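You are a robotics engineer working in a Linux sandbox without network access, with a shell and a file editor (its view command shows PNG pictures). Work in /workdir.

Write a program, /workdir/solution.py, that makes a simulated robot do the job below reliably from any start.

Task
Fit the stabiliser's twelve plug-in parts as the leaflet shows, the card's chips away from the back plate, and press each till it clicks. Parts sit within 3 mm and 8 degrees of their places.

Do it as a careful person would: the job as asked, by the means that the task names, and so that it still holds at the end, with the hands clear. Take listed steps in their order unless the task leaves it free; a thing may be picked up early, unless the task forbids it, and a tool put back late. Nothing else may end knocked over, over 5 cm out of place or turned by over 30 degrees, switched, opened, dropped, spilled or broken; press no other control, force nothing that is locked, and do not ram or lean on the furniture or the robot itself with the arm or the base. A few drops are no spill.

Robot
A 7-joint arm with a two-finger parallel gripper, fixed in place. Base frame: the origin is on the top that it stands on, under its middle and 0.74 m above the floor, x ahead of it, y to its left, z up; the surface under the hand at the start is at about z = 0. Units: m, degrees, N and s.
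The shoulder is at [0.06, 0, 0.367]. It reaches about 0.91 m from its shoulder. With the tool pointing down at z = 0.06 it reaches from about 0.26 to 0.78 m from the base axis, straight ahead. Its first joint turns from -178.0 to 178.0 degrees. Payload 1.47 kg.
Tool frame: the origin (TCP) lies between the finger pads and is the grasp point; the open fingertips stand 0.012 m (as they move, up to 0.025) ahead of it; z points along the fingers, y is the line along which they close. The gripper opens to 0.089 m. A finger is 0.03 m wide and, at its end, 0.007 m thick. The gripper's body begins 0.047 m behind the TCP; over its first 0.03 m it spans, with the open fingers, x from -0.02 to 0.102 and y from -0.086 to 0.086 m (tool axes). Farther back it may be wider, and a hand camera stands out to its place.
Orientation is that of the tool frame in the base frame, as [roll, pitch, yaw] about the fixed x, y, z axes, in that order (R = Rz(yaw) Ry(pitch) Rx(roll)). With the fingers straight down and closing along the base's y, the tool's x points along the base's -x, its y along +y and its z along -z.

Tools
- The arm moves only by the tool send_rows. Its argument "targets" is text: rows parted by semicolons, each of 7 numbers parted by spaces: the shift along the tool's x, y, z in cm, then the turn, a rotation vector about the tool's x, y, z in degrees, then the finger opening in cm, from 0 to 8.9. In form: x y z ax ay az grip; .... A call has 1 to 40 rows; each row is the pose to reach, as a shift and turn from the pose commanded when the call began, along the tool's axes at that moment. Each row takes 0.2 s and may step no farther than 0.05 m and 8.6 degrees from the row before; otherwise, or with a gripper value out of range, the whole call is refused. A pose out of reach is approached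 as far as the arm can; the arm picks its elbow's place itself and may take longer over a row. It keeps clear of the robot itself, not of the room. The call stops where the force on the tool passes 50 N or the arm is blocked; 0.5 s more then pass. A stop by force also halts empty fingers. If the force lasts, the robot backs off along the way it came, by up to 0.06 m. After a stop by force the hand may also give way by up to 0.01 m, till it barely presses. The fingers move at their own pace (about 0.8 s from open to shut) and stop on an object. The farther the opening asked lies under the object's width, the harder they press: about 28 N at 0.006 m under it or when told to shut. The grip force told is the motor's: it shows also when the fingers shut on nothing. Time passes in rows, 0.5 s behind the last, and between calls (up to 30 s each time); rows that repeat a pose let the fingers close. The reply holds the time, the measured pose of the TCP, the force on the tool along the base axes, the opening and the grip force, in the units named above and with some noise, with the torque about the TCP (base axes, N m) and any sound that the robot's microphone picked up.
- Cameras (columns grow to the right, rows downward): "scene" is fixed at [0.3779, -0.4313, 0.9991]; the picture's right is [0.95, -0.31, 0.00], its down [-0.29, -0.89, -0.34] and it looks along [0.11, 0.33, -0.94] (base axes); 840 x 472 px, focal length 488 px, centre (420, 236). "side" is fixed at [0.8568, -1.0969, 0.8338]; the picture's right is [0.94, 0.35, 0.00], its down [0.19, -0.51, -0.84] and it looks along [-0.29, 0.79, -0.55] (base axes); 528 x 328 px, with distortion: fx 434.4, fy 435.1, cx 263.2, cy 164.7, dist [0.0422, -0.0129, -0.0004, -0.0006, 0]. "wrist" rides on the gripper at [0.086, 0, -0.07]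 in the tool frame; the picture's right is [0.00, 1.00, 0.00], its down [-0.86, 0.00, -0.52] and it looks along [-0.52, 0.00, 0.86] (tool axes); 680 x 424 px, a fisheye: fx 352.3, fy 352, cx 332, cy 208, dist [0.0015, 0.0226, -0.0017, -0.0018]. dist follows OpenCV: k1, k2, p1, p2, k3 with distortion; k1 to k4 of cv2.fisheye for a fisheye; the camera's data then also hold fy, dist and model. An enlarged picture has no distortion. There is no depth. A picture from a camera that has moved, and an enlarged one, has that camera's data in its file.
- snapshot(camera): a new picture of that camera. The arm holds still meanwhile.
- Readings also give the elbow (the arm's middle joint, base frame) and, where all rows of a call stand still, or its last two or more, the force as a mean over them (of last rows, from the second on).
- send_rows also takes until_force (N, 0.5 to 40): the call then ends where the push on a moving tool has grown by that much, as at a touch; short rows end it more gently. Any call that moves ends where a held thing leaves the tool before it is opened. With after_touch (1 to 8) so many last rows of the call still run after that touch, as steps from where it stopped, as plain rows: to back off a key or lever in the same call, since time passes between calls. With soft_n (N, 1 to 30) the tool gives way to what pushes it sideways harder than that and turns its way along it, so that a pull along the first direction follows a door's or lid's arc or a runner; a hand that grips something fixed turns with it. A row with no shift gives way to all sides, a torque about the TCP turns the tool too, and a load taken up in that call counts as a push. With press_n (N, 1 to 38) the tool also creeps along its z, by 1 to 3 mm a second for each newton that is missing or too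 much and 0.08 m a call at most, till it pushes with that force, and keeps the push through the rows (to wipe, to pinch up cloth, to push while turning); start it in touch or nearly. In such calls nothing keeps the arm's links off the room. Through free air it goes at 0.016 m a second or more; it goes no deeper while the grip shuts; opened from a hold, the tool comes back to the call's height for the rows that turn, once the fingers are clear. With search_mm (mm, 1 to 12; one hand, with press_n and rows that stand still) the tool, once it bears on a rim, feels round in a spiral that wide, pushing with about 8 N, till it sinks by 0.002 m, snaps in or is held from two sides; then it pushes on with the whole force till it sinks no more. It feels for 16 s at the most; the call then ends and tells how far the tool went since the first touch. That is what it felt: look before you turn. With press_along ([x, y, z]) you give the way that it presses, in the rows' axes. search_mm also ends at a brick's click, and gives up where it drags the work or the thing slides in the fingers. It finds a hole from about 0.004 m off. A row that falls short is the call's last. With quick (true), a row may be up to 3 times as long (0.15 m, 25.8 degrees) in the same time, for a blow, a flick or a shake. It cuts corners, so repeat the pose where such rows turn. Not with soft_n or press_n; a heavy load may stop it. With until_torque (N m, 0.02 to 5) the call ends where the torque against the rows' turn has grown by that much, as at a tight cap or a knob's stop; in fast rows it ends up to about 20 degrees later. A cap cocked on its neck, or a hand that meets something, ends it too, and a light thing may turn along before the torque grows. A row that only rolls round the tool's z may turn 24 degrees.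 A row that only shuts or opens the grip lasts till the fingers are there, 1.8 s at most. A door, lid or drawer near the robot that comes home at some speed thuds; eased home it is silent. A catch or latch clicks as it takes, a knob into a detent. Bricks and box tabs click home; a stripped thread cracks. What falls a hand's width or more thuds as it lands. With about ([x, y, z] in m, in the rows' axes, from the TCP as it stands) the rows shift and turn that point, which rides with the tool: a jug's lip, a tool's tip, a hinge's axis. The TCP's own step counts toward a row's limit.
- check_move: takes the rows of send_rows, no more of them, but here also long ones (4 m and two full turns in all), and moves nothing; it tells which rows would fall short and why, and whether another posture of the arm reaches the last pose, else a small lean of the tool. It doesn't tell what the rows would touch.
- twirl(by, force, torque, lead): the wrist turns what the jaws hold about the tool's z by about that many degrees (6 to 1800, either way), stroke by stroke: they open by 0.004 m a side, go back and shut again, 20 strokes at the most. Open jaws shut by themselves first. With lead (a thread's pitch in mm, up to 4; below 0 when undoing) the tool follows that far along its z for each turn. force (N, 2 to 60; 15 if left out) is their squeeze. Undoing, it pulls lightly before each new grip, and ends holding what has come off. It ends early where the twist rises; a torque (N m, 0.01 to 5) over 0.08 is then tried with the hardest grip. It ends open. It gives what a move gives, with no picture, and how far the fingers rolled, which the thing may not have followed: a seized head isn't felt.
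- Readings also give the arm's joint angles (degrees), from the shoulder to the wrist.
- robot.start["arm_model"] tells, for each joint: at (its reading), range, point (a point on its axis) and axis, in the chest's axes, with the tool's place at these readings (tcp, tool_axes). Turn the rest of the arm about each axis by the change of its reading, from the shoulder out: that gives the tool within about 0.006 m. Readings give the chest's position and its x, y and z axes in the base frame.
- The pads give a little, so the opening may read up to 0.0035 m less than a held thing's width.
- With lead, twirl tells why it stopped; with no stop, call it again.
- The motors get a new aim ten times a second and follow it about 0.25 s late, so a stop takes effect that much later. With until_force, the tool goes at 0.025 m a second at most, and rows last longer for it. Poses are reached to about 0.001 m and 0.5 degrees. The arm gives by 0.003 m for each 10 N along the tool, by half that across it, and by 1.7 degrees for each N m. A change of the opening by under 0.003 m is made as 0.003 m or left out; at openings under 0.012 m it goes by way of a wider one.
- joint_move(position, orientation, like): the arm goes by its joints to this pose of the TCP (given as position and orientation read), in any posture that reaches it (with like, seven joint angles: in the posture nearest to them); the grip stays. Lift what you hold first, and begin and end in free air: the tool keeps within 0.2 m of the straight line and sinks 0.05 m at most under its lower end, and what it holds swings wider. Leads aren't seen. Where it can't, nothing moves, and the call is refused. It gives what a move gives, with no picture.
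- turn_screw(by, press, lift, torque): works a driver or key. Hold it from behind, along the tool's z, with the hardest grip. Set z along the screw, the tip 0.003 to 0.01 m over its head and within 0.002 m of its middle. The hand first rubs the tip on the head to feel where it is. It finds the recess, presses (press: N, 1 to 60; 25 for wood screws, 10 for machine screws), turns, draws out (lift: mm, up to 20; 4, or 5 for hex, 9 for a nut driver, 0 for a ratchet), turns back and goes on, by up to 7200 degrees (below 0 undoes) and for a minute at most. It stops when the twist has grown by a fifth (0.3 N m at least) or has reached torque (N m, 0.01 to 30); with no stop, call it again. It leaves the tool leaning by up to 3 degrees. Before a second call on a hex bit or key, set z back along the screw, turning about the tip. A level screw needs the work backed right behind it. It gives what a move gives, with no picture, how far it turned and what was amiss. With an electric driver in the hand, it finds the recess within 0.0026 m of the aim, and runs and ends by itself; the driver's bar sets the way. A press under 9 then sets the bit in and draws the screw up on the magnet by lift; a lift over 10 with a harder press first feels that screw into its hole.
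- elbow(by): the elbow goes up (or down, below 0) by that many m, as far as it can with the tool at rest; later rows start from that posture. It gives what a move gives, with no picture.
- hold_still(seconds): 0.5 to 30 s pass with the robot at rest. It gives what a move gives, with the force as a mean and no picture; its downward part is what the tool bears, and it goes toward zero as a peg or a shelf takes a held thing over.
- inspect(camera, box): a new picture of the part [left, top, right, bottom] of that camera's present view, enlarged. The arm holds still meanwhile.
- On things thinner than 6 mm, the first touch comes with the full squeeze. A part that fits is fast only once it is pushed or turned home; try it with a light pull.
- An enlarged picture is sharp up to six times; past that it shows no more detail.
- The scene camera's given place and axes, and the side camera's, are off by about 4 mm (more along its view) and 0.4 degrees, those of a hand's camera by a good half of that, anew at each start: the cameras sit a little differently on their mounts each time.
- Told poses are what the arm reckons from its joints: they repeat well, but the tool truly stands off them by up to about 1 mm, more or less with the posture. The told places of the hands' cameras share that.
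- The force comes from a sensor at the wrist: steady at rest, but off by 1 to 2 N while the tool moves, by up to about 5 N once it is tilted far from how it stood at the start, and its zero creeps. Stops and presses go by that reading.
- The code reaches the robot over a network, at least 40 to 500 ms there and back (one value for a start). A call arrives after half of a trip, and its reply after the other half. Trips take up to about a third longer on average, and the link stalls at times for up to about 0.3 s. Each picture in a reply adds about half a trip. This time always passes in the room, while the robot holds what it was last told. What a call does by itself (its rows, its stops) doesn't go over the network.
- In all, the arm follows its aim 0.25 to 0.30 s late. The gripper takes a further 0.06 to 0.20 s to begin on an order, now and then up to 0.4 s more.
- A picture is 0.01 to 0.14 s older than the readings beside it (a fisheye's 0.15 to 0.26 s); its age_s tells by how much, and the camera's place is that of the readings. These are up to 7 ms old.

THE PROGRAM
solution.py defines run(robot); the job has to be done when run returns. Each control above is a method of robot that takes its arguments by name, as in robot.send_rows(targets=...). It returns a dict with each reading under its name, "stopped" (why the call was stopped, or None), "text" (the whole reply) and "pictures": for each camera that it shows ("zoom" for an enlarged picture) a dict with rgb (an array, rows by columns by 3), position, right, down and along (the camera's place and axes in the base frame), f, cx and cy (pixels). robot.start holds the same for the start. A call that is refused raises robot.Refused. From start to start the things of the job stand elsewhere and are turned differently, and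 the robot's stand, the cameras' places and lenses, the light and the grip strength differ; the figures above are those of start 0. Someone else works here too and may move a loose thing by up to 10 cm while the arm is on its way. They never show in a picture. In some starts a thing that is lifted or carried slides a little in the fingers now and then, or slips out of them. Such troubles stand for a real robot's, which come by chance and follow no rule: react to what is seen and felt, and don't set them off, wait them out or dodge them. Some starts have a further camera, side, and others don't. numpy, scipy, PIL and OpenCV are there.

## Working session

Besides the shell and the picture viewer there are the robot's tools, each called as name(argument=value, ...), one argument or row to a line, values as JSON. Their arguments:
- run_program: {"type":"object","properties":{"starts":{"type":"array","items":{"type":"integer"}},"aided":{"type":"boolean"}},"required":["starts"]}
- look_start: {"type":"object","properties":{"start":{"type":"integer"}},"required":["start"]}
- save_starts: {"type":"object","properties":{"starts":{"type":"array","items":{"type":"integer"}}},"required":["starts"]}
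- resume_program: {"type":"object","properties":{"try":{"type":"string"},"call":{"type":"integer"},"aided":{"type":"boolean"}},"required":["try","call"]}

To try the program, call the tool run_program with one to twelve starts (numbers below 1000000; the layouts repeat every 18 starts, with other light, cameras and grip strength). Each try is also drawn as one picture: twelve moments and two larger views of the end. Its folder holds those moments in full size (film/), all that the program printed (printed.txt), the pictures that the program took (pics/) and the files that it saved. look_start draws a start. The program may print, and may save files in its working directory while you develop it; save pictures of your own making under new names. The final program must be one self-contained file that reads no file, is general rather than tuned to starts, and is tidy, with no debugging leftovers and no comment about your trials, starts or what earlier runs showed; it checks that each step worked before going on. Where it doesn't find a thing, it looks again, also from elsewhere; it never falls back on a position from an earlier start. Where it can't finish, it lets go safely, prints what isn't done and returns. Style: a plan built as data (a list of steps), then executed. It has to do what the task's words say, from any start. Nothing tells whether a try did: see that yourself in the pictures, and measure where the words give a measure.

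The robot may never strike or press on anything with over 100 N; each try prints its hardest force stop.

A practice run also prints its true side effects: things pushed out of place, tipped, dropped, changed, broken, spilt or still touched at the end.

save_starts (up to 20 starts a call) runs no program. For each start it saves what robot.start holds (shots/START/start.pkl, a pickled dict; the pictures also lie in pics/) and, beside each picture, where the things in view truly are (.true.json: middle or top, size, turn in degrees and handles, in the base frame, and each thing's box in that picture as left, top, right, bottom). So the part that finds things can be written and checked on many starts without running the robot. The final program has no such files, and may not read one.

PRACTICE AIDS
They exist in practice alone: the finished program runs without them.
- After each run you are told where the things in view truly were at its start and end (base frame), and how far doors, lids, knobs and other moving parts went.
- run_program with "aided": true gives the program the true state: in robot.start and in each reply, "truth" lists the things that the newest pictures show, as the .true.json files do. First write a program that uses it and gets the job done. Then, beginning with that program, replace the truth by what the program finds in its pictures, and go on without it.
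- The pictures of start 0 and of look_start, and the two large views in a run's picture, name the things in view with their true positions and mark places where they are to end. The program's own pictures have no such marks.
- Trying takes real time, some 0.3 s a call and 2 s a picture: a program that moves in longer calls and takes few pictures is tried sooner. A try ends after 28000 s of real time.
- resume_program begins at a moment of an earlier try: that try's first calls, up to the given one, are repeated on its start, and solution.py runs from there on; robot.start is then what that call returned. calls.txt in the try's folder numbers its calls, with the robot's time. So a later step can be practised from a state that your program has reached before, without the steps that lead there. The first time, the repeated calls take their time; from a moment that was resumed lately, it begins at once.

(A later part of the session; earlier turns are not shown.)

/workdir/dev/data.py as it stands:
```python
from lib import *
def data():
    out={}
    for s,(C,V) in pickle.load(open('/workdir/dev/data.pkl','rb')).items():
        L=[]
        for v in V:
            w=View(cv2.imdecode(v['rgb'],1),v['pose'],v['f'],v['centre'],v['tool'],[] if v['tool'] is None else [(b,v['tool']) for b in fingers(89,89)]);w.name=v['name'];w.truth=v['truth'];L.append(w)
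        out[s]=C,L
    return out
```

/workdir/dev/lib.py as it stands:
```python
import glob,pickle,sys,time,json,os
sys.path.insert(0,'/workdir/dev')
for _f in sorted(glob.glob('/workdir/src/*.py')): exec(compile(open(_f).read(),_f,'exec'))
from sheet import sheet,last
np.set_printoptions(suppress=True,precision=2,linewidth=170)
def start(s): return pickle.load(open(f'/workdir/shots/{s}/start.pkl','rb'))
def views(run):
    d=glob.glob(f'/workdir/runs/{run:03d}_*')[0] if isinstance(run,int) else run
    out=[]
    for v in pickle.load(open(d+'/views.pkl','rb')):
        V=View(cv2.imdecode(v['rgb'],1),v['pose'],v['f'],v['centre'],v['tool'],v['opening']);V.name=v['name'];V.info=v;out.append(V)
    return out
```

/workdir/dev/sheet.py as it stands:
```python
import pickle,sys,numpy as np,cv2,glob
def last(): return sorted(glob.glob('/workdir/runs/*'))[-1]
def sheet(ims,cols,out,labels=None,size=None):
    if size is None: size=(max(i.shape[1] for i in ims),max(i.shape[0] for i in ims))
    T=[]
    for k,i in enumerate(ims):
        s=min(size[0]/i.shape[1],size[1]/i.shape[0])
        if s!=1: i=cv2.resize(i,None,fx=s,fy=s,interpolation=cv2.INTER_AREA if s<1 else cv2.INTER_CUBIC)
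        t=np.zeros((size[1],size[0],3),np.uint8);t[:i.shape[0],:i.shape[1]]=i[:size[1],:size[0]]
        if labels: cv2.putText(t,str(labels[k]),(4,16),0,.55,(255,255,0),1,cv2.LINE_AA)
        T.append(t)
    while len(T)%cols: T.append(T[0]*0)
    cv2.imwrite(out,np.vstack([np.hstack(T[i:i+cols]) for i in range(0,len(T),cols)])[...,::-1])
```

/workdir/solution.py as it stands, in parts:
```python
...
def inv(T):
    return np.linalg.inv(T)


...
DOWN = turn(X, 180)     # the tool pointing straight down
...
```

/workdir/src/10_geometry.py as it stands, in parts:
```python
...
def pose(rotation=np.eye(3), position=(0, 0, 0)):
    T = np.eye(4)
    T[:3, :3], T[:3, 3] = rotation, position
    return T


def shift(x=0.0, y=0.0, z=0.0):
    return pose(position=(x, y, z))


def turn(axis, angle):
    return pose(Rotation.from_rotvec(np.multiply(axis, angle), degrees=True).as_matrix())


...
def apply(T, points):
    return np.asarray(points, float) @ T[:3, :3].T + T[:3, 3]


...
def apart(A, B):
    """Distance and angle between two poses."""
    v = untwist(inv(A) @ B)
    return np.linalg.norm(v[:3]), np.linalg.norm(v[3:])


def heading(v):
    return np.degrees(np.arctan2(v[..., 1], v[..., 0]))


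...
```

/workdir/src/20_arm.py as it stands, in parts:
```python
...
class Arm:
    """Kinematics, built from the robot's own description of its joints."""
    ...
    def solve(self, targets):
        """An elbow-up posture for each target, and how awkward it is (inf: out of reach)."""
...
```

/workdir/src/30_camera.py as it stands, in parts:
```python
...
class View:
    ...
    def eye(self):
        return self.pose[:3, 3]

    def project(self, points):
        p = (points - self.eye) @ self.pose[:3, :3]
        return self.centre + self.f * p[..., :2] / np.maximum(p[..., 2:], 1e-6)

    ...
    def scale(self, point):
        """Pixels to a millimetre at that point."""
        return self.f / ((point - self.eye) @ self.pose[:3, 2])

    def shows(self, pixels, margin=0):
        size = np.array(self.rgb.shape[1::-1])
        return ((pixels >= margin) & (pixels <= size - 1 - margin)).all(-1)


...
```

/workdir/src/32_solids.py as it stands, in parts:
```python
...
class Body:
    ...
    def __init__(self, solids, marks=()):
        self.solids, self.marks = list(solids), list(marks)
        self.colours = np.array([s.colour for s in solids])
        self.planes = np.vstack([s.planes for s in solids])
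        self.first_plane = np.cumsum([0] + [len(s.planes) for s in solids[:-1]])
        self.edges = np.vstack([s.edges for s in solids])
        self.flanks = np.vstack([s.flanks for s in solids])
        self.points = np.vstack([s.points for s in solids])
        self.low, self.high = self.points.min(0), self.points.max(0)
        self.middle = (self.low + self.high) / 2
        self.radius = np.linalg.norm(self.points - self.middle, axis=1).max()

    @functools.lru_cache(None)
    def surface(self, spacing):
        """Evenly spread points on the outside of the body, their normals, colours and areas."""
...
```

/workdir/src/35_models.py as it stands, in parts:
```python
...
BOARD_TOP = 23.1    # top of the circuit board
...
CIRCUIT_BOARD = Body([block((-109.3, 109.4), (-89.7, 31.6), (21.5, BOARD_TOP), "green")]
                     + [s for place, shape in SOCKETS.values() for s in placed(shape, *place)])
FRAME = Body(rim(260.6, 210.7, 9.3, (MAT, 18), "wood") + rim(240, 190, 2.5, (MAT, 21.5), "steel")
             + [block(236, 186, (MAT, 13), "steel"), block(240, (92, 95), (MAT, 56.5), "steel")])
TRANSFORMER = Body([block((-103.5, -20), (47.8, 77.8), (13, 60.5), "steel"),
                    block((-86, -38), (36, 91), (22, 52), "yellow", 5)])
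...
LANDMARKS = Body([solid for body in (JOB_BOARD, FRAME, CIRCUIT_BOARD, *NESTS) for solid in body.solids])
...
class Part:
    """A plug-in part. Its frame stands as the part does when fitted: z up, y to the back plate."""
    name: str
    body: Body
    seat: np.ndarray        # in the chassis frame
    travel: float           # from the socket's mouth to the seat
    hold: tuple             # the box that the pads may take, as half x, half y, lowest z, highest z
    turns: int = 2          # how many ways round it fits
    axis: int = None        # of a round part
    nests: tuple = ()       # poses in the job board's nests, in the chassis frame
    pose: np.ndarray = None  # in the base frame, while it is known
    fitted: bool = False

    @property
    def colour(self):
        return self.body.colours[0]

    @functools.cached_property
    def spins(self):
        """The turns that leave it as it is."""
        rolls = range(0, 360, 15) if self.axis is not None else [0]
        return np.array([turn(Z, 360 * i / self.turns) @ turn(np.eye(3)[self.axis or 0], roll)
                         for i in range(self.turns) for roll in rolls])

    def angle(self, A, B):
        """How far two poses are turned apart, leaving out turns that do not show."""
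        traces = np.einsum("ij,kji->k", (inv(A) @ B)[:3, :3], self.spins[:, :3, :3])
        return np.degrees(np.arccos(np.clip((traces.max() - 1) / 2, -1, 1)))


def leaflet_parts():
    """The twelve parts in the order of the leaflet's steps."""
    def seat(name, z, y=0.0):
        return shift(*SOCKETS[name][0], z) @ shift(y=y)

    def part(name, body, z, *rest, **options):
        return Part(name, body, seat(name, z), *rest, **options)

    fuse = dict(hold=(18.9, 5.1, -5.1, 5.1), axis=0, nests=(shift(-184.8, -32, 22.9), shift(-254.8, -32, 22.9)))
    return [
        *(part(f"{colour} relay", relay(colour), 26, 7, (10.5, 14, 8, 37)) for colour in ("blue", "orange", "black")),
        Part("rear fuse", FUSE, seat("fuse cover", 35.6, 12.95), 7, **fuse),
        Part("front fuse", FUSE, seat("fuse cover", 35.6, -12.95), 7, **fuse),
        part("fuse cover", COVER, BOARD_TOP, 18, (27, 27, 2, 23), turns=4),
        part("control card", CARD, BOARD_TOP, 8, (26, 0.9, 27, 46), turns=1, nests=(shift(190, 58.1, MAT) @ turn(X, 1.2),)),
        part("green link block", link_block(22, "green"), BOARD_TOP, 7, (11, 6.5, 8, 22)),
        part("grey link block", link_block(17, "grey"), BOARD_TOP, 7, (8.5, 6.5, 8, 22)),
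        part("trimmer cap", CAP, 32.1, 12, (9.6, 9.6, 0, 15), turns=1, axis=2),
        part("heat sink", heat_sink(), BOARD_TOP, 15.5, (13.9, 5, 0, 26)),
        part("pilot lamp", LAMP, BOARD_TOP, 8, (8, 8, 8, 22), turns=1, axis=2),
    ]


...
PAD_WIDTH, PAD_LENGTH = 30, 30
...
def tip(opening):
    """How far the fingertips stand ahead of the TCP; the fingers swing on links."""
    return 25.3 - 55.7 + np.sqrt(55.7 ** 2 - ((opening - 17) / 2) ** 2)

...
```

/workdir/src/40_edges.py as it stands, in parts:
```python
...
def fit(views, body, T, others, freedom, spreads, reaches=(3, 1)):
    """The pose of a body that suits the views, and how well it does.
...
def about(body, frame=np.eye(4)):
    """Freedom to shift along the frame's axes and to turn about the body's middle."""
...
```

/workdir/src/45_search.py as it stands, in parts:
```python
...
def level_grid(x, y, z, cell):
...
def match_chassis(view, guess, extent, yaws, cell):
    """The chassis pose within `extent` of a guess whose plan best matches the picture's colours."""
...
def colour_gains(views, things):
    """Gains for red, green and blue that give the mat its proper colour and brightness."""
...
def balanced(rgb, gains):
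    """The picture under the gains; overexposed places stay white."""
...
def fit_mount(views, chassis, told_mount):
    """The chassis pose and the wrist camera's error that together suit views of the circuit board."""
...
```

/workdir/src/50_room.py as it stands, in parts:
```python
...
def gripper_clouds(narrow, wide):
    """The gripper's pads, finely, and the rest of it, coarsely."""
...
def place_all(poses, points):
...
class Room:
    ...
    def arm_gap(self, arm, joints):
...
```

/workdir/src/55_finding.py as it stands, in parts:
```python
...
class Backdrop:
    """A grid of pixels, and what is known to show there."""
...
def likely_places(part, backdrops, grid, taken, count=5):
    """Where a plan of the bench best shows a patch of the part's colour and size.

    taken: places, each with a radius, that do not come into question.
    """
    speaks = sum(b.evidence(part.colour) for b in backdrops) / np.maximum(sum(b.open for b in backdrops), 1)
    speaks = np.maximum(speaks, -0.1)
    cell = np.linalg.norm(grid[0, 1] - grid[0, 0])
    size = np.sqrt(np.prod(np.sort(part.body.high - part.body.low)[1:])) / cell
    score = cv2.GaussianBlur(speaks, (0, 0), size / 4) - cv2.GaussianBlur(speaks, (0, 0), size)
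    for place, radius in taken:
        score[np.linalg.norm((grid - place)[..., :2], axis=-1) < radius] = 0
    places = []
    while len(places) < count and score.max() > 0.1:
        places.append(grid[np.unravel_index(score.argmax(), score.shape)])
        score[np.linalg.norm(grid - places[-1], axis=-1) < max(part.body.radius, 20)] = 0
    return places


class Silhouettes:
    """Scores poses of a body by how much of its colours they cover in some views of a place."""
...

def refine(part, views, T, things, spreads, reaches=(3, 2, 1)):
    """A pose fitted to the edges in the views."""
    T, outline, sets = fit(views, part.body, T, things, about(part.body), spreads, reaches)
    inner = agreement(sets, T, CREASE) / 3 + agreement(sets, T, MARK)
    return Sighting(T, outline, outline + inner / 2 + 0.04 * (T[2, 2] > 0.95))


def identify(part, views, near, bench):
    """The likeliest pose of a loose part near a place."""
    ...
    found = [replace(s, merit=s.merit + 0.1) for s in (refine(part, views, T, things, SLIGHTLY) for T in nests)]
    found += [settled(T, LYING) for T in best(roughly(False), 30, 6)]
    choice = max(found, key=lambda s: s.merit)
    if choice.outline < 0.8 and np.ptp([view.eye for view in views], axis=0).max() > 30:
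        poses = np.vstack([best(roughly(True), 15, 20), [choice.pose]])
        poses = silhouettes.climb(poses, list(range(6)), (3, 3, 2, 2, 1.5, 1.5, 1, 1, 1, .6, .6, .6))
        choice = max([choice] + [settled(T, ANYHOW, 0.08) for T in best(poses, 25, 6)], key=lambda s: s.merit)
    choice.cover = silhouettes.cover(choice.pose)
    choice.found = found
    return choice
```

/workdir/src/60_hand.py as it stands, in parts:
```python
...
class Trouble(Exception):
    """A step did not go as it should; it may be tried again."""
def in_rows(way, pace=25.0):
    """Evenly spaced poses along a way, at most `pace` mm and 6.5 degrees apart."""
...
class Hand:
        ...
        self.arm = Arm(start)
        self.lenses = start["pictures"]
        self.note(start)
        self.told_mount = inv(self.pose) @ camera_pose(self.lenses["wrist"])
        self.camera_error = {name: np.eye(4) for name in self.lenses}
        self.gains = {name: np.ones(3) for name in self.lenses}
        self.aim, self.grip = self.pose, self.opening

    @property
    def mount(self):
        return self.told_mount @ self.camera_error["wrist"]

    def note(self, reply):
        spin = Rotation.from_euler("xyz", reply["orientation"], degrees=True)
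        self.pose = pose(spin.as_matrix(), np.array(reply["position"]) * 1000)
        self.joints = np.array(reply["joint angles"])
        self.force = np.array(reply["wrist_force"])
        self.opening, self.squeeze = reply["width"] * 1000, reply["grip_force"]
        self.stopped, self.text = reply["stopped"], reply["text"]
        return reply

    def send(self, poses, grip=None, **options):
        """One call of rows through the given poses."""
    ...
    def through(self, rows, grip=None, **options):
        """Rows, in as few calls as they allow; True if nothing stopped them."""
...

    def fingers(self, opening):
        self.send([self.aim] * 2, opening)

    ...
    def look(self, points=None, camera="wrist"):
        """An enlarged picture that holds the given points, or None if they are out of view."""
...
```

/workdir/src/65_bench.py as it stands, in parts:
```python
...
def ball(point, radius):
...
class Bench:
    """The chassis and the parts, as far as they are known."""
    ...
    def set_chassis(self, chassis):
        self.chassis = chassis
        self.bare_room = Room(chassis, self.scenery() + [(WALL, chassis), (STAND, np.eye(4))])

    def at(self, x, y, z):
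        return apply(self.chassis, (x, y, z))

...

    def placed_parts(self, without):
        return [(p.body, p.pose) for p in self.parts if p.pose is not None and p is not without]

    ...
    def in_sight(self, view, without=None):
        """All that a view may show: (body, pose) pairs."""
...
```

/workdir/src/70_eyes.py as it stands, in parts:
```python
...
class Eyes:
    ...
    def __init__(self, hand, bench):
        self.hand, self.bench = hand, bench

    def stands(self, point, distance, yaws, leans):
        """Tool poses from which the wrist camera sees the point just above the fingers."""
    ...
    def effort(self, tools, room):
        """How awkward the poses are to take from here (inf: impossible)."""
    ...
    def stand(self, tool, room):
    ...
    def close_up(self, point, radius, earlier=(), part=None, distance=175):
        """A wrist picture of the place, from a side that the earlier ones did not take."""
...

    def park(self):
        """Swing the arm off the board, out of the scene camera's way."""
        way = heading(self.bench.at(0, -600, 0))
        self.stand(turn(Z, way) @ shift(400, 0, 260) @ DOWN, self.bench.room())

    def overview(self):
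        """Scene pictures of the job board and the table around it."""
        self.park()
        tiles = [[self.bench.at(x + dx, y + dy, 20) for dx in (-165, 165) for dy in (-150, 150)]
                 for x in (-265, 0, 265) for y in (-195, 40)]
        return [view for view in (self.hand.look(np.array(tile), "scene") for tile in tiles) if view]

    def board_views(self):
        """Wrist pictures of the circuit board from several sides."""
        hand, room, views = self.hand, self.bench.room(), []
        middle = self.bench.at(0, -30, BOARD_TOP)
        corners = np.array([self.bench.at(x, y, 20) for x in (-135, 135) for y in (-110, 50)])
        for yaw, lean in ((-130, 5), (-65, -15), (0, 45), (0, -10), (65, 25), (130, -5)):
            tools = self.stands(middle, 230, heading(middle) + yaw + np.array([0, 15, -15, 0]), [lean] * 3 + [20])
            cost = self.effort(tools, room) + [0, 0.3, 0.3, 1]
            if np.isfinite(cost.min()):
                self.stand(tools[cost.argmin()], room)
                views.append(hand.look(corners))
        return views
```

```bash
cd /workdir && python3 - <<'E'
s=open('src/55_finding.py').read()
s=s.replace("    size = np.sqrt(np.prod(np.sort(part.body.high - part.body.low)[1:])) / cell\n","    size = np.sqrt(part.body.area) / cell\n")
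s=s.replace("    choice.found = found\n","")
s=s.replace('''def refine(part, views, T, things, spreads, reaches=(3, 2, 1)):
    """A pose fitted to the edges in the views."""
    T, outline, sets = fit(views, part.body, T, things, about(part.body), spreads, reaches)''','''def refine(part, views, T, things, spreads, frame=np.eye(4), reaches=(3, 2, 1)):
    """A pose fitted to the edges in the views."""
    T, outline, sets = fit(views, part.body, T, things, about(part.body, frame), spreads, reaches)''')
open('src/55_finding.py','w').write(s)
s=open('src/32_solids.py').read()
s=s.replace('''        self.radius = np.linalg.norm(self.points - self.middle, axis=1).max()
''','''        self.radius = np.linalg.norm(self.points - self.middle, axis=1).max()
        self.area = np.sort(self.high - self.low)[1:].prod()    # of its broadest side
''')
open('src/32_solids.py','w').write(s)
s=open('src/35_models.py').read()
s=s.replace('''    hold: tuple             # the box that the pads may take, as half x, half y, lowest z, highest z
''','''    widths: dict            # between the faces that the pads may take, by axis
''')
s=s.replace('(10.5, 14, 8, 37)','{0: 21, 1: 28}').replace('hold=(18.9, 5.1, -5.1, 5.1)','widths={0: 37.8, 1: 10.2}').replace('(27, 27, 2, 23)','{0: 54, 1: 54}')
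s=s.replace('(26, 0.9, 27, 46)','{1: 1.8}').replace('(11, 6.5, 8, 22)','{0: 22, 1: 13}').replace('(8.5, 6.5, 8, 22)','{0: 17, 1: 13}').replace('(9.6, 9.6, 0, 15)','{1: 19.4}').replace('(13.9, 5, 0, 26)','{0: 27.8, 1: 10}').replace('(8, 8, 8, 22)','{1: 16}')
s=s.replace('''    @functools.cached_property
    def spins''','''    @property
    def place(self):
        return apply(self.pose, self.body.middle)

    @functools.cached_property
    def spins''')
open('src/35_models.py','w').write(s)
s=open('src/65_bench.py').read()
s=s.replace('''        self.chassis = chassis
''','''        self.chassis = chassis
        for part in self.parts:
            if part.fitted:
                part.pose = chassis @ part.seat
''')
open('src/65_bench.py','w').write(s)
s=open('src/60_hand.py').read()
s=s.replace('''    def fingers(self, opening):''','''    def home_in(self, target):
        """Take out what the arm has fallen short of a pose nearby."""
        for _ in range(3):
            distance, angle = apart(self.pose, target)
            if distance < 0.3 and angle < 0.3:
                break
            self.send([self.aim @ inv(self.pose) @ target] * 2)

    def fingers(self, opening):''')
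open('src/60_hand.py','w').write(s)

s=open('src/70_eyes.py').read()
s=s[:s.index('    def park(self):')]+'''    def park(self):
        """Swing the arm off the board, out of the scene camera's way."""
        way = heading(self.bench.at(0, -600, 0))
        self.stand(turn(Z, way) @ shift(400, 0, 260) @ DOWN, self.bench.room())

    def overview(self):
        """Scene pictures of the job board and the table around it."""
        self.park()
        tiles = [[self.bench.at(x + dx, y + dy, 20) for dx in (-165, 165) for dy in (-150, 150)]
                 for x in (-265, 0, 265) for y in (-195, 40)]
        return [view for view in (self.hand.look(np.array(tile), "scene") for tile in tiles) if view]

    def board_views(self):
        """Wrist pictures of the circuit board from several sides."""
        hand, room, views = self.hand, self.bench.room(), []
        middle = self.bench.at(0, -30, BOARD_TOP)
        corners = np.array([self.bench.at(x, y, 20) for x in (-135, 135) for y in (-110, 50)])
        for yaw, lean in ((-130, 5), (-65, -15), (0, 45), (0, -10), (65, 25), (130, -5)):
            tools = self.stands(middle, 230, heading(middle) + yaw + np.array([0, 15, -15, 0]), [lean] * 3 + [20])
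            cost = self.effort(tools, room) + [0, 0.3, 0.3, 1]
            if np.isfinite(cost.min()):
                self.stand(tools[cost.argmin()], room)
                views.append(hand.look(corners))
        return views

    def find_chassis(self):
        """Find the chassis roughly in the scene camera's whole picture."""
        hand = self.hand
        for swing in (0, 35, -70):
            if swing:   # the arm may hide it
                above = shift(z=max(300 - hand.aim[2, 3], 0)) @ hand.aim
                hand.through(in_rows([hand.aim, above, turn(Z, swing) @ above]))
            score, chassis = match_chassis(hand.look(camera="scene"), shift(x=450), 560, range(0, 360, 5), 8)
            if score > 0.3:
                self.bench.set_chassis(chassis)
                self.park()
                score, chassis = match_chassis(hand.look(camera="scene"), chassis, 40, range(-6, 7), 4)
                if score > 0.4:
                    return self.bench.set_chassis(chassis)
        raise Trouble("the stabiliser is not to be seen")

    def balance(self, camera, views):
        gains = colour_gains(views, self.bench.in_sight)
        self.hand.gains[camera] = self.hand.gains[camera] * gains
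        for view in views:
            view.rgb = balanced(view.rgb, gains)

    def calibrate(self):
        """Find the chassis, and learn from it how each camera's colours and place are off."""
        hand, bench = self.hand, self.bench
        hand.camera_error = {name: np.eye(4) for name in hand.lenses}
        self.find_chassis()
        views = self.board_views()
        if len(views) < 3:
            raise Trouble("the wrist camera cannot get round the circuit board")
        bench.set_chassis(match_chassis(views[0], bench.chassis, 24, range(-4, 5), 2)[1])
        self.balance("wrist", views)
        chassis, hand.camera_error["wrist"], agreed = fit_mount(views, bench.chassis, hand.told_mount)
        if agreed < 0.55:
            raise Trouble("the wrist camera's pictures do not suit the circuit board")
        bench.set_chassis(chassis)
        views = self.overview()
        self.balance("scene", views)
        seen, agreed = self.landmarks(views, (10, 10, 6, 0.4, 0.4, 0.5), (16, 10, 5, 2.5, 1.5))
        if agreed < 0.55:
            raise Trouble("the scene camera's pictures do not suit the job board")
        hand.camera_error["scene"] = inv(views[0].pose) @ chassis @ inv(seen) @ views[0].pose

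    def landmarks(self, views, spreads, reaches):
        """The chassis pose that suits scene pictures, and how well."""
        def others(view):
            return [(TRANSFORMER, self.bench.chassis), *self.bench.placed_parts(), *view.robot]
        return fit(views, LANDMARKS, self.bench.chassis, others, about(LANDMARKS), spreads, reaches)[:2]

    def survey(self):
        """Bring the job board and the loose parts up to date from the scene camera."""
        for again in (False, True):
            if again:
                self.find_chassis()
            views = self.overview()
            seen, agreed = self.landmarks(views, (10, 10, 0.01, 0.01, 0.01, 2), (12, 6, 3, 1.5))
            if agreed > 0.55:
                break
        else:
            raise Trouble("the job board is not to be made out")
        distance, angle = apart(self.bench.chassis, seen)
        if distance > 1.5 or angle > 0.4:
            self.bench.set_chassis(seen)
        self.search(views)

    def sweep(self):
        """Look for the loose parts with the wrist camera, place by place."""
        views = []
        for x, y in ((-270, -130), (-270, 70), (-90, 120), (90, 120), (270, 70),
                     (270, -130), (90, -220), (0, -30), (-90, -220)):
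            with contextlib.suppress(Trouble):
                views.append(self.close_up(self.bench.at(x, y, 20), 150, distance=260))
        self.search(views)

    def search(self, views):
        """Check each loose part's place in the views, and look for those that are not there."""
        bench = self.bench

        def sight(part, place):
            view = max(views, key=lambda v: v.shows(v.project(ball(place, 35))).sum() + v.scale(place) / 10)
            return identify(part, [view], place, bench)

        loose = sorted((part for part in bench.parts if not part.fitted), key=lambda part: -part.body.area)
        for part in loose:
            if part.pose is not None and self.cover(part, views) < 0.1:
                part.pose = None
        grid = apply(bench.chassis, level_grid((-440, 440), (-360, 200), 22, 2.5))
        missing = [part for part in loose if part.pose is None]
        backdrops = [Backdrop(view, view.project(grid), grid, bench.in_sight(view), 2.5) for view in views if missing]
        for part in missing:
            taken = [(other.place, np.sqrt(other.body.area) / 2) for other in bench.parts if other.pose is not None]
            places = likely_places(part, backdrops, grid, taken + self.ruled_out.get(part, []))
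            places += [apply(bench.chassis @ nest, part.body.middle) for nest in part.nests]
            found = [s for s in (sight(part, place) for place in places) if s.outline > 0.4 and s.cover > 0]
            if found:
                part.pose = max(found, key=lambda s: s.merit + s.cover).pose

    def cover(self, part, views):
        """How well the colours in the best of the views bear out the part's pose."""
        things = functools.partial(self.bench.in_sight, without=part)
        return max((Silhouettes(part.body, [view], part.place, things).cover(part.pose)
                    for view in views if view.shows(view.project(part.place), 10)), default=-1)

    def study(self, part):
        """Take the part's exact pose from close-ups; False if it is not where it was thought to be."""
        views, place = [], part.place
        for count in range(1, 5):
            views.append(self.close_up(place, part.body.radius + 14, views, part))
            sighting = identify(part, views[-3:], place, self.bench)
            if sighting.cover < -0.3 and count > 1:
                return False
            if sighting.outline > 0.4 and sighting.cover > -0.3:
                part.pose = sighting.pose
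                place = part.place
            if count > 1 and sighting.merit > (0.88, 0.75, 0.65)[count - 2]:
                return True
        return False

    def locate(self, part):
        """Make sure of where and how a loose part lies, searching ever wider for it."""
        self.ruled_out = {part: []}
        for search in (lambda: None, self.survey, self.survey, self.sweep, self.survey, self.sweep):
            search()
            if part.pose is not None:
                place = part.place
                if self.study(part):
                    return
                self.ruled_out[part] = [(place, 12)] if search == self.survey else []
                part.pose = None
        raise Trouble("it is not to be found")

    def glance(self, part):
        """Check from just above a part that it still lies there, and set its pose right."""
        view = self.hand.look(ball(part.place, part.body.radius + 10))
        things = functools.partial(self.bench.in_sight, without=part)
        sighting = refine(part, [view], part.pose, things, (1.5, 1.5, 0.1, 0.1, 0.1, 2))
        cover = Silhouettes(part.body, [view], part.place, things).cover(sighting.pose)
        distance, angle = apart(part.pose, sighting.pose)
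        if sighting.outline < 0.4 or cover < -0.3 or distance > 3.5 or angle > 6:
            raise Trouble("it no longer lies where it was seen")
        part.pose = sighting.pose

    def in_hand(self, part, held):
        """The pose of a held part in the tool's frame, as the wrist camera shows it."""
        expected = self.hand.pose @ held
        view = self.hand.look(ball(apply(expected, part.body.middle), part.body.radius + 12))
        things = functools.partial(self.bench.in_sight, without=part)
        sighting = refine(part, [view], view.tool @ held, things, (1.5, 0.3, 1.5, 0.5, 4, 0.5), view.tool)
        return replace(sighting, pose=inv(view.tool) @ sighting.pose)

    def socket(self, part, held):
        """The chassis pose as the wrist camera shows it from above the part's socket."""
        bench = self.bench
        view = self.hand.look(ball((bench.chassis @ part.seat)[:3, 3], 65))
        others = [(FRAME, bench.chassis), (TRANSFORMER, bench.chassis), (part.body, view.tool @ held),
                  *bench.placed_parts(part), *view.robot]
        seen, agreed, _ = fit([view], CIRCUIT_BOARD, bench.chassis, lambda view: others, about(CIRCUIT_BOARD),
                              (2, 2, 0.2, 0.05, 0.05, 0.3), (3, 2, 1))
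        if agreed < 0.45:
            raise Trouble("the socket is not where it was seen")
        return seen
'''
s=s.replace('''        self.hand, self.bench = hand, bench
''','''        self.hand, self.bench = hand, bench
        self.ruled_out = {}
''')
open('src/70_eyes.py','w').write(s)
s=open('src/65_bench.py').read()
s=s.replace('def placed_parts(self, without):','def placed_parts(self, without=None):')
open('src/65_bench.py','w').write(s)
E
cat > src/80_grasps.py <<'E'

# --------------------------------------------------------------------------- choosing a grasp


@functools.lru_cache(None)
def grasps(part, axis):
    """Tool poses, in the part's frame, that close on it along an axis, and how poor each hold is."""
    width = part.widths[axis]
    points, normals, _, areas = part.body.surface(1.2)
    face = (np.abs(points[:, axis] - width / 2) < 0.15) & (normals[:, axis] > 0.9)
    proud = np.abs(points[:, axis]) > width / 2 + 0.5
    middle = np.average(points[face], 0, areas[face]) * [0, 0, 1]
    side, depth = (a.reshape(-1, 1) for a in np.meshgrid(np.arange(-12, 13, 4), np.arange(-14, 20)))

    def under_pad(local, margin):
        across, behind = np.abs(local[:, 0] - side), depth - local[:, 2]
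        return (across < PAD_WIDTH / 2 + margin) & (behind > -margin) & (behind < PAD_LENGTH + margin)

    tools, costs = [], []
    for yaw, lean in itertools.product((0, 180), range(-180, 180, 5)):
        frame = shift(*middle) @ turn(Z, yaw + 90 * (axis == 0)) @ turn(Y, lean) @ DOWN
        local = apply(inv(frame), points)
        touched = under_pad(local[face], -1) * areas[face]
        share = touched.sum(1) / areas[face].sum()
        share = np.maximum(share, touched.sum(1) / 250).clip(0, 1)
        patch = touched @ points[face] / np.maximum(touched.sum(1, keepdims=True), 1e-9)
        off_middle = np.linalg.norm(np.delete(patch - middle, axis, 1), axis=1)
        cost = 3 * (1 - share) + off_middle / 8 + np.abs(side[:, 0]) / 12 + np.maximum(depth[:, 0] - 10, 0) / 10
        for i in np.flatnonzero((share > 0.3) & ~under_pad(local[proud], 2).any(1)):
            tools.append(frame @ shift(side[i, 0], 0, depth[i, 0] - tip(width)))
            costs.append(cost[i])
    return np.array(tools), np.array(costs)


@dataclass
class Move:
    """One way of taking a part from where it lies to somewhere else."""
    cost: float
    width: float
    spin: np.ndarray        # the part's pose is first turned by this
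    grasp: np.ndarray       # the tool in the part's frame
    target: np.ndarray      # the part's pose at the end
    take_opening: float
    leave_opening: float
    final: bool = False


class Planner:
    """Picks the next move for a part: into its socket if a grasp allows that, else a step towards it."""
    SPACINGS = ((16, 3, 0.0), (10, 2, 0.5), (6, 1, 1.3))    # opening to spare, margin beside it, cost

    def __init__(self, arm, bench):
        self.arm, self.bench = arm, bench

    @staticmethod
    def plausible(tools, width):
        """Which tool poses keep the gripper off a bare table."""
        rise = tools[..., 2, :]
        lowest = rise[..., 3] + tip(width) * rise[..., 2] - PAD_WIDTH / 2 * np.abs(rise[..., 0])
        return (np.abs(rise[..., 1]) < 0.6) & (rise[..., 0] > -0.67) & (rise[..., 2] < -0.35) & (lowest > 0)

    def rate(self, poses, tools, width, room):
        """For each grasp: its least cost among the part's poses, that pose's index and the opening."""
        placings = (poses[:, None] @ tools).reshape(-1, 4, 4)
        cost, opening = np.full(len(placings), np.inf), np.zeros(len(placings))
        left = np.flatnonzero(self.plausible(placings, width))
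        for spare, margin, price in self.SPACINGS:
            if len(left):
                gap = room.gap(placings[left], (width, width + spare), margin)
                price = np.where(gap > 0.7, price + 0.4 * np.maximum(3 - gap, 0), np.inf)
                better = price < cost[left]
                cost[left[better]], opening[left[better]] = price[better], width + spare
                left = left[gap < 2]
        free = np.flatnonzero(np.isfinite(cost))
        if len(free):
            kinds = np.round(placings[free, :3] * [20, 20, 20, 0.02]).reshape(len(free), -1)
            _, first, kind = np.unique(kinds, axis=0, return_index=True, return_inverse=True)
            joints, strain = self.arm.solve(placings[free[first]])
            cost[free] += np.where(room.arm_gap(self.arm, joints) > 10, strain / 2, np.inf)[kind.ravel()]
        cost, opening = cost.reshape(len(poses), -1), opening.reshape(len(poses), -1)
        which = cost.argmin(0)
        return cost.min(0), which, opening[which, np.arange(len(tools))]

    def best(self, part, targets, room, lean_limit=180):
        """The cheapest move to any of the targets, or None."""
        moves, starts = [], levelled(part) @ part.spins
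        for axis, width in part.widths.items():
            tools, cost = grasps(part, axis)
            at_start, at_end = starts[:, None] @ tools, targets[:, None] @ tools
            lean = np.degrees(np.arccos(np.clip(-at_end[..., 2, 2], -1, 1))).min(0)
            level_end = np.abs(at_end[..., 2, 1]) < 0.02
            use = self.plausible(at_start, width).any(0) & (self.plausible(at_end, width) & level_end).any(0)
            use &= lean < lean_limit
            tools, cost = tools[use], (cost + lean / min(lean_limit, 60))[use]
            if not len(tools):
                continue
            take, spin, take_opening = self.rate(starts, tools, width, room)
            order = np.argsort(cost + take)[:np.isfinite(take).sum()]
            for batch in np.array_split(order, len(order) // 150 + 1):
                if not len(batch) or (moves and (cost + take)[batch[0]] > min(m.cost for m in moves)):
                    break
                leave, target, leave_opening = self.rate(targets, tools[batch], width, room)
                total = (cost + take)[batch] + leave
                k, i = total.argmin(), batch[total.argmin()]
                moves.append(Move(total[k], width, inv(part.pose) @ starts[spin[i]], tools[i], targets[target[k]],
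                                  take_opening[i], leave_opening[k]))
        return min((m for m in moves if np.isfinite(m.cost)), key=lambda m: m.cost, default=None)

    def work_spot(self, part):
        """A free place on the table in front of the job board, at a handy reach."""
        spots = np.array([self.bench.at(x, y, 0) for x in range(-240, 241, 40) for y in (-250, -290)])
        cost = np.abs(np.linalg.norm(spots, axis=1) - 500)
        for other in self.bench.parts:
            if other is not part and other.pose is not None:
                cost += 10 * np.maximum(120 - np.linalg.norm(spots - other.place, axis=1), 0)
        return spots[cost.argmin()]

    def set_down(self, part, attitudes):
        """Poses of the part at the work spot; the attitudes' x points away from the robot."""
        spot = self.work_spot(part)
        poses = shift(*spot) @ turn(Z, heading(spot)) @ np.array(attitudes)
        poses[:, :2, 3] += spot[:2] - place_all(poses, part.body.middle[None])[:, 0, :2]
        poses[:, 2, 3] -= place_all(poses, part.body.points)[..., 2].min(1)
        return poses

    def next_move(self, part):
        room = self.bench.room(part)
        seats = self.bench.chassis @ part.seat @ part.spins
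        upright = self.set_down(part, [turn(Z, yaw) for yaw in range(0, 360, 30)])
        lying = self.set_down(part, [turn(Z, yaw) @ turn(Y, -90) @ turn(Z, roll)
                                     for yaw in (-20, 0, 20) for roll in range(0, 360, 90)])
        choice = None
        for detour, targets, lean_limit in ((0, seats, 12), (3, upright, 180), (6, lying, 180)):
            if choice and choice.cost < detour + 1:
                break
            move = self.best(part, targets, room, lean_limit)
            if move and (not choice or move.cost + detour < choice.cost):
                choice = replace(move, cost=move.cost + detour, final=not detour)
        if not choice:
            raise Trouble("the fingers cannot get at it")
        return choice


def levelled(part):
    """The part's pose; a round one is rolled so that its y is level."""
    if part.axis is None or abs(part.pose[2, part.axis]) > 0.95:
        return part.pose
    rolls = part.pose @ np.array([turn(np.eye(3)[part.axis], roll) for roll in np.arange(0, 180, 0.25)])
    return rolls[np.abs(rolls[:, 2, 1]).argmin()]
E
cat > dev/t12.py <<'E'
from data import *
D=data()
for s in map(int,sys.argv[1:]):
    C,V=D[s];b=Bench(leaflet_parts());b.set_chassis(C);g=colour_gains([v for v in V if v.name=='board'],b.in_sight)
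    cl=[v for v in V if v.truth]
    for v in cl: v.rgb=balanced(v.rgb,g)
    for k in range(0,len(cl),2):
        t=cl[k].truth;p=[p for p in b.parts if p.pose is None and (p.name==t['name'] or 'cartr' in t['name'] and p.name.endswith('fuse'))][0]
        p.pose=identify(p,cl[k:k+2],np.array(t['centre'])*1000,b).pose
    P=Planner(Arm(start(s)),b)
    for p in b.parts:
        for k in range(4):
            t0=time.time()
            try: m=P.next_move(p)
            except Trouble as e: print(s,p.name,e);break
            A=p.pose@m.spin@m.grasp;B=m.target@m.grasp;L=lambda T:round(np.degrees(np.arccos(-T[2,2]))*np.sign(T[2,0]+1e-3))
            print(s,f'{p.name:17s}','final' if m.final else 'up   ' if m.target[2,2]>.9 else 'lie  ','cost %.1f'%m.cost,'w',m.width,round(m.take_opening-m.width),round(m.leave_opening-m.width),'lean',L(A),L(B),'tip in part',apply(m.grasp,[0,0,tip(m.width)]).round(1),'t%.1f'%(time.time()-t0))
            p.pose=m.target
            if m.final:break
        p.fitted=True;p.pose=C@p.seat
E
python3 dev/t12.py 1 9
```

```text
Still running in the background as job /tmp/bash_jobs.1000/b907c18b97d3 (pid 2952).
```

```bash
cd /workdir && cat /tmp/bash_jobs.1000/b907c18b97d3/stdout; top -bn1 | head -10; kill -- -$(cat /tmp/bash_jobs.1000/b907c18b97d3/pid)
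```

```text
top - 15:54:21 up  1:32,  0 users,  load average: 1.10, 1.02, 0.81
Tasks: 83 total, 4 running, 79 sleep, 0 d-sleep, 0 stopped, 0 zombie
%Cpu(s): 48.9 us,  2.2 sy,  0.0 ni, 42.2 id,  2.2 wa,  0.0 hi,  0.0 si,  4.4 st 
MiB Mem :   3984.7 total,   2507.0 free,   1527.2 used,    149.1 buff/cache     
MiB Swap:      0.0 total,      0.0 free,      0.0 used.   2457.5 avail Mem 

  PID USER      PR  NI    VIRT    RES    SHR S  %CPU  %MEM     TIME+ COMMAND
 2957 agent     20   0 1662372   1.2g  50916 R 102.5  31.5   9:56.59 python3.13
  676 root      20   0       0      0      0 I   4.9   0.0   0:16.19 kdamond.0
    1 root      10 -10   65568  13428   9900 S   0.0   0.3   0:23.73 process_a+
```

```bash
cd /workdir && cat > dev/t13.py <<'E'
from lib import *
for p in leaflet_parts()[2:]:
    for a in p.widths:
        t=time.time();G,c=grasps(p,a);print(p.name,a,len(G),round(time.time()-t,1),np.percentile(c,[0,10,50,100]),len(p.spins),flush=True)
print([len(x) for x in gripper_clouds(21,37)])
E
timeout 200 python3 dev/t13.py; timeout 60 python3 -u dev/t12.py 1
```

```text
black relay 0 28472 0.3 [0.23 0.78 1.7  4.73] 2
black relay 1 26000 0.3 [0.   0.66 1.64 4.56] 2
rear fuse 0 19916 0.1 [0.   0.33 1.13 3.38] 48
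rear fuse 1 21495 0.2 [0.44 1.45 2.67 4.74] 48
front fuse 0 19916 0.2 [0.   0.33 1.13 3.38] 48
front fuse 1 21495 0.2 [0.44 1.45 2.67 4.74] 48
fuse cover 0 31452 0.4 [0.15 0.97 2.15 5.9 ] 4
fuse cover 1 31452 0.4 [0.15 0.97 2.15 5.9 ] 4
control card 1 2148 0.9 [1.65 2.25 3.02 5.04] 1
green link block 0 20492 0.2 [0.   0.4  1.39 3.63] 2
green link block 1 21136 0.2 [0.   0.48 1.73 3.89] 2
grey link block 0 20493 0.2 [0.   0.4  1.39 3.63] 2
grey link block 1 20652 0.2 [0.   0.43 1.59 3.68] 2
trimmer cap 1 20008 0.2 [0.   0.33 1.1  3.47] 24
heat sink 0 21280 0.2 [0.   0.7  2.07 4.24] 2
heat sink 1 28352 0.3 [0.22 0.77 1.69 4.72] 2
pilot lamp 1 20309 0.1 [0.   0.33 1.27 3.71] 24
[1270, 716]
1 blue relay        up    cost 5.9 w 28 16 16 lean -30 60 tip in part [-0.3 -0.  18. ] t1.6
1 blue relay        final cost 0.4 w 21 16 16 lean 0 0 tip in part [ 0.  -0.  12.5] t1.1
1 orange relay      up    cost 6.1 w 28 16 16 lean -30 60 tip in part [-0.3 -0.  18. ] t1.4
1 orange relay      final cost 0.3 w 21 16 16 lean 0 0 tip in part [ 0.  -0.  12.5] t1.1
1 black relay       lie   cost 9.1 w 28 10 16 lean 1 0 tip in part [ 0.   0.  22.5] t3.4
1 black relay       up    cost 5.5 w 28 16 16 lean -25 65 tip in part [ 0.9 -0.  22.1] t0.6
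1 black relay       final cost 0.3 w 21 16 16 lean 0 0 tip in part [ 0.  -0.  12.5] t1.1
```

```bash
cd /workdir && python3 - <<'E'
s=open('src/80_grasps.py').read()
a=s.index('    def best(self, part');b=s.index('    def work_spot')
s=s[:a]+'''    def best(self, part, targets, room, lean_limit, bound):
        """The cheapest move to any of the targets, if there is one that costs less than the bound."""
        choice = None
        for axis, width in part.widths.items():
            tools, cost = grasps(part, axis)
            starts, ends = most_level(levelled(part) @ part.spins, axis), most_level(targets, axis)
            if axis == part.axis:   # rolling it comes to the same as leaning the tool
                starts, ends = starts[:1], ends[np.abs(ends[:, 2, 2]) > 0.999]
            if not len(ends) or abs(ends[0, 2, axis]) > 0.05:
                continue
            at_end = ends[:, None] @ tools
            lean = np.degrees(np.arccos(np.clip(-at_end[..., 2, 2], -1, 1))).min(0)
            cost = cost + lean / min(lean_limit, 90)
            use = self.plausible(starts[:, None] @ tools, width).any(0) & self.plausible(at_end, width).any(0)
            order = np.flatnonzero(use & (lean < lean_limit))
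            order = order[np.argsort(cost[order])]
            for batch in np.array_split(order, len(order) // 100 + 1):
                if not len(batch) or cost[batch[0]] + 0.3 > bound:
                    break
                take, start, take_opening = self.rate(starts, tools[batch], width, room)
                total = cost[batch] + take
                hopeful = np.flatnonzero(total < bound)
                if len(hopeful):
                    leave, end, leave_opening = self.rate(ends, tools[batch[hopeful]], width, room)
                    k = (total[hopeful] + leave).argmin()
                    i = hopeful[k]
                    if total[i] + leave[k] < bound:
                        bound = total[i] + leave[k]
                        choice = Move(bound, width, inv(part.pose) @ starts[start[i]], tools[batch[i]],
                                      ends[end[k]], take_opening[i], leave_opening[k])
        return choice

'''+s[b:]
a=s.index('        for detour, targets, lean_limit');b=s.index('        if not choice:\n            raise')
s=s[:a]+'''        for detour, targets, lean_limit in ((0, seats, 12), (4, upright, 180), (8, lying, 180)):
            move = self.best(part, targets, room, lean_limit, (choice.cost if choice else 20) - detour)
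            if move:
                choice = replace(move, cost=move.cost + detour, final=not detour)
'''+s[b:]
s+='''

def most_level(poses, axis):
    """Those of the poses in which the axis is nearest to level."""
    slopes = np.abs(poses[:, 2, axis])
    return poses[slopes < slopes.min() + 0.05]
'''
s=s.replace('''                gap = room.gap(placings[left], (width, width + spare), margin)
''','''                gap = room.gap(placings[left], (width, width + spare), margin, stride=15)
                if (gap > 0.7).any():
                    gap[gap > 0.7] = room.gap(placings[left[gap > 0.7]], (width, width + spare), margin)
''')
open('src/80_grasps.py','w').write(s)
s=open('src/35_models.py').read()
s=s.replace('rolls = range(0, 360, 15) if','rolls = range(0, 360, 20) if')
open('src/35_models.py','w').write(s)
E
timeout 280 python3 -u dev/t12.py 1 9
```

```text
1 blue relay        up    cost 6.5 w 28 16 16 lean -25 65 tip in part [ 0.9 -0.  22.1] t1.2
1 blue relay        final cost 0.5 w 21 16 16 lean 0 0 tip in part [-0.   0.  12.5] t0.3
1 orange relay      up    cost 6.8 w 28 16 16 lean -30 60 tip in part [-0.3 -0.  18. ] t0.9
1 orange relay      final cost 0.5 w 21 16 16 lean 0 0 tip in part [-0.   0.  12.5] t0.2
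1 black relay       lie   cost 11.0 w 28 16 16 lean 15 15 tip in part [-1.   0.  22.2] t1.5
1 black relay       up    cost 6.1 w 28 16 16 lean -25 65 tip in part [ 0.9 -0.  22.1] t0.4
1 black relay       final cost 0.5 w 21 16 16 lean 0 0 tip in part [-0.   0.  12.5] t0.2
1 rear fuse         up    cost 9.5 w 37.8 16 16 lean -10 -10 tip in part [ 0.  11.8  2.1] t0.9
1 rear fuse         up    cost 5.9 w 37.8 16 16 lean 0 0 tip in part [-0.  0. -1.] t0.6
1 rear fuse         up    cost 5.9 w 37.8 16 16 lean 0 0 tip in part [-0.  0. -1.] t0.7
1 rear fuse         up    cost 5.9 w 37.8 16 16 lean 0 0 tip in part [-0.  0. -1.] t0.8
1 front fuse        up    cost 7.4 w 10.2 16 16 lean 0 0 tip in part [ 0. -0. -1.] t1.1
1 front fuse        up    cost 5.9 w 37.8 16 16 lean 0 0 tip in part [-0.  0. -1.] t0.7
1 front fuse        up    cost 5.9 w 37.8 16 16 lean 0 0 tip in part [-0.  0. -1.] t0.8
1 front fuse        up    cost 5.9 w 37.8 16 16 lean 0 0 tip in part [-0.  0. -1.] t0.8
1 fuse cover        final cost 2.7 w 54 16 16 lean 10 10 tip in part [-0.3  0.   9.5] t2.5
1 control card      final cost 1.7 w 1.8 16 16 lean -1 0 tip in part [ 0.   0.  26.9] t0.6
1 green link block  lie   cost 11.4 w 22 16 16 lean 19 20 tip in part [ 0.   2.3 11.6] t1.3
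1 green link block  lie   cost 9.7 w 22 16 16 lean 0 0 tip in part [ 0.  3. 15.] t0.4
1 green link block  lie   cost 9.7 w 22 16 16 lean 0 0 tip in part [ 0.  3. 15.] t0.4
1 green link block  lie   cost 9.7 w 22 16 16 lean 0 0 tip in part [ 0.  3. 15.] t0.4
1 grey link block   up    cost 8.8 w 17 16 16 lean 65 -25 tip in part [ -0.  -10.5   9. ] t0.8
1 grey link block   final cost 0.9 w 17 16 16 lean 0 0 tip in part [ 0. -0. 10.] t0.3
1 trimmer cap       final cost 3.0 w 19.4 16 16 lean -10 -10 tip in part [-4.1 -0.   5.3] t2.0
1 heat sink the fingers cannot get at it
1 pilot lamp        up    cost 8.6 w 16 16 16 lean 55 -35 tip in part [ 7.1  0.  11.5] t0.5
1 pilot lamp        final cost 1.4 w 16 16 16 lean 0 0 tip in part [ 0.   0.  10.3] t1.3
9 blue relay        up    cost 5.9 w 28 16 16 lean -25 65 tip in part [ 0.9 -0.  22.1] t1.2
9 blue relay        final cost 0.7 w 21 16 16 lean 0 0 tip in part [ 0.  -0.  12.5] t0.4
9 orange relay      lie   cost 9.1 w 28 16 16 lean -1 0 tip in part [ 7.   0.  22.5] t1.0
9 orange relay      up    cost 6.1 w 28 16 16 lean -25 65 tip in part [ 0.9 -0.  22.1] t0.4
9 orange relay      final cost 0.5 w 21 16 16 lean 0 0 tip in part [ 0.  -0.  12.5] t0.3
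9 black relay       lie   cost 9.0 w 28 16 16 lean 8 -20 tip in part [-0.9 -0.  22.8] t0.9
9 black relay       up    cost 6.4 w 28 16 16 lean -25 65 tip in part [ 0.9 -0.  22.1] t0.4
9 black relay       final cost 0.5 w 21 16 16 lean 0 0 tip in part [ 0.  -0.  12.5] t0.3
9 rear fuse         up    cost 9.5 w 37.8 16 16 lean -10 -10 tip in part [ 0.  11.8  2.1] t1.4
9 rear fuse         up    cost 6.0 w 37.8 16 16 lean 0 0 tip in part [-0.  0. -1.] t0.9
9 rear fuse         up    cost 6.0 w 37.8 16 16 lean 0 0 tip in part [-0.  0. -1.] t0.9
9 rear fuse         up    cost 6.0 w 37.8 16 16 lean 0 0 tip in part [-0.  0. -1.] t0.9
9 front fuse        up    cost 7.7 w 37.8 16 16 lean -5 -5 tip in part [0. 0. 0.] t1.2
9 front fuse        up    cost 6.1 w 37.8 16 16 lean 0 0 tip in part [ 0. -0. -2.] t0.9
9 front fuse        up    cost 6.0 w 37.8 16 16 lean 0 0 tip in part [-0.  0. -1.] t0.9
9 front fuse        up    cost 6.0 w 37.8 16 16 lean 0 0 tip in part [-0.  0. -1.] t0.9
9 fuse cover        final cost 1.7 w 54 16 16 lean 1 0 tip in part [ 0.  -0.   7.5] t1.5
9 control card      final cost 1.7 w 1.8 16 16 lean 1 0 tip in part [ 0.   0.  26.9] t0.8
9 green link block  lie   cost 11.5 w 22 16 16 lean -5 -5 tip in part [ 0.   1.  14.9] t1.1
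9 green link block  lie   cost 9.5 w 22 16 16 lean -5 -5 tip in part [-0.  -2.  15.2] t0.4
9 green link block  lie   cost 9.5 w 22 16 16 lean -5 -5 tip in part [-0.  -2.  15.2] t0.3
9 green link block  lie   cost 9.5 w 22 16 16 lean -5 -5 tip in part [-0.  -2.  15.2] t0.3
9 grey link block   lie   cost 11.1 w 17 16 16 lean 25 25 tip in part [-0.  -2.5  7.3] t0.9
9 grey link block   lie   cost 9.5 w 17 16 16 lean -5 -5 tip in part [ 0.   2.  15.2] t0.3
9 grey link block   lie   cost 9.5 w 17 16 16 lean -5 -5 tip in part [ 0.   2.  15.2] t0.4
9 grey link block   lie   cost 9.5 w 17 16 16 lean -5 -5 tip in part [ 0.   2.  15.2] t0.3
9 trimmer cap       final cost 2.4 w 19.4 16 16 lean 5 5 tip in part [ 0.2 -0.   3.6] t1.2
9 heat sink         lie   cost 12.3 w 27.8 16 16 lean 15 15 tip in part [-0.  -1.   9.1] t1.0
9 heat sink         lie   cost 10.0 w 27.8 16 16 lean 0 0 tip in part [ 0.  2. 13.] t0.3
9 heat sink         lie   cost 10.0 w 27.8 16 16 lean 0 0 tip in part [ 0.  2. 13.] t0.3
9 heat sink         lie   cost 10.0 w 27.8 16 16 lean 0 0 tip in part [ 0.  2. 13.] t0.3
9 pilot lamp        lie   cost 8.1 w 16 16 16 lean -6 -5 tip in part [-3.  -0.  15.5] t0.4
9 pilot lamp        lie   cost 8.1 w 16 16 16 lean -5 -5 tip in part [-3.  -0.  15.5] t0.3
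9 pilot lamp        lie   cost 8.1 w 16 16 16 lean -5 -5 tip in part [-3.  -0.  15.5] t0.3
9 pilot lamp        lie   cost 8.1 w 16 16 16 lean -5 -5 tip in part [-3.  -0.  15.5] t0.3
```

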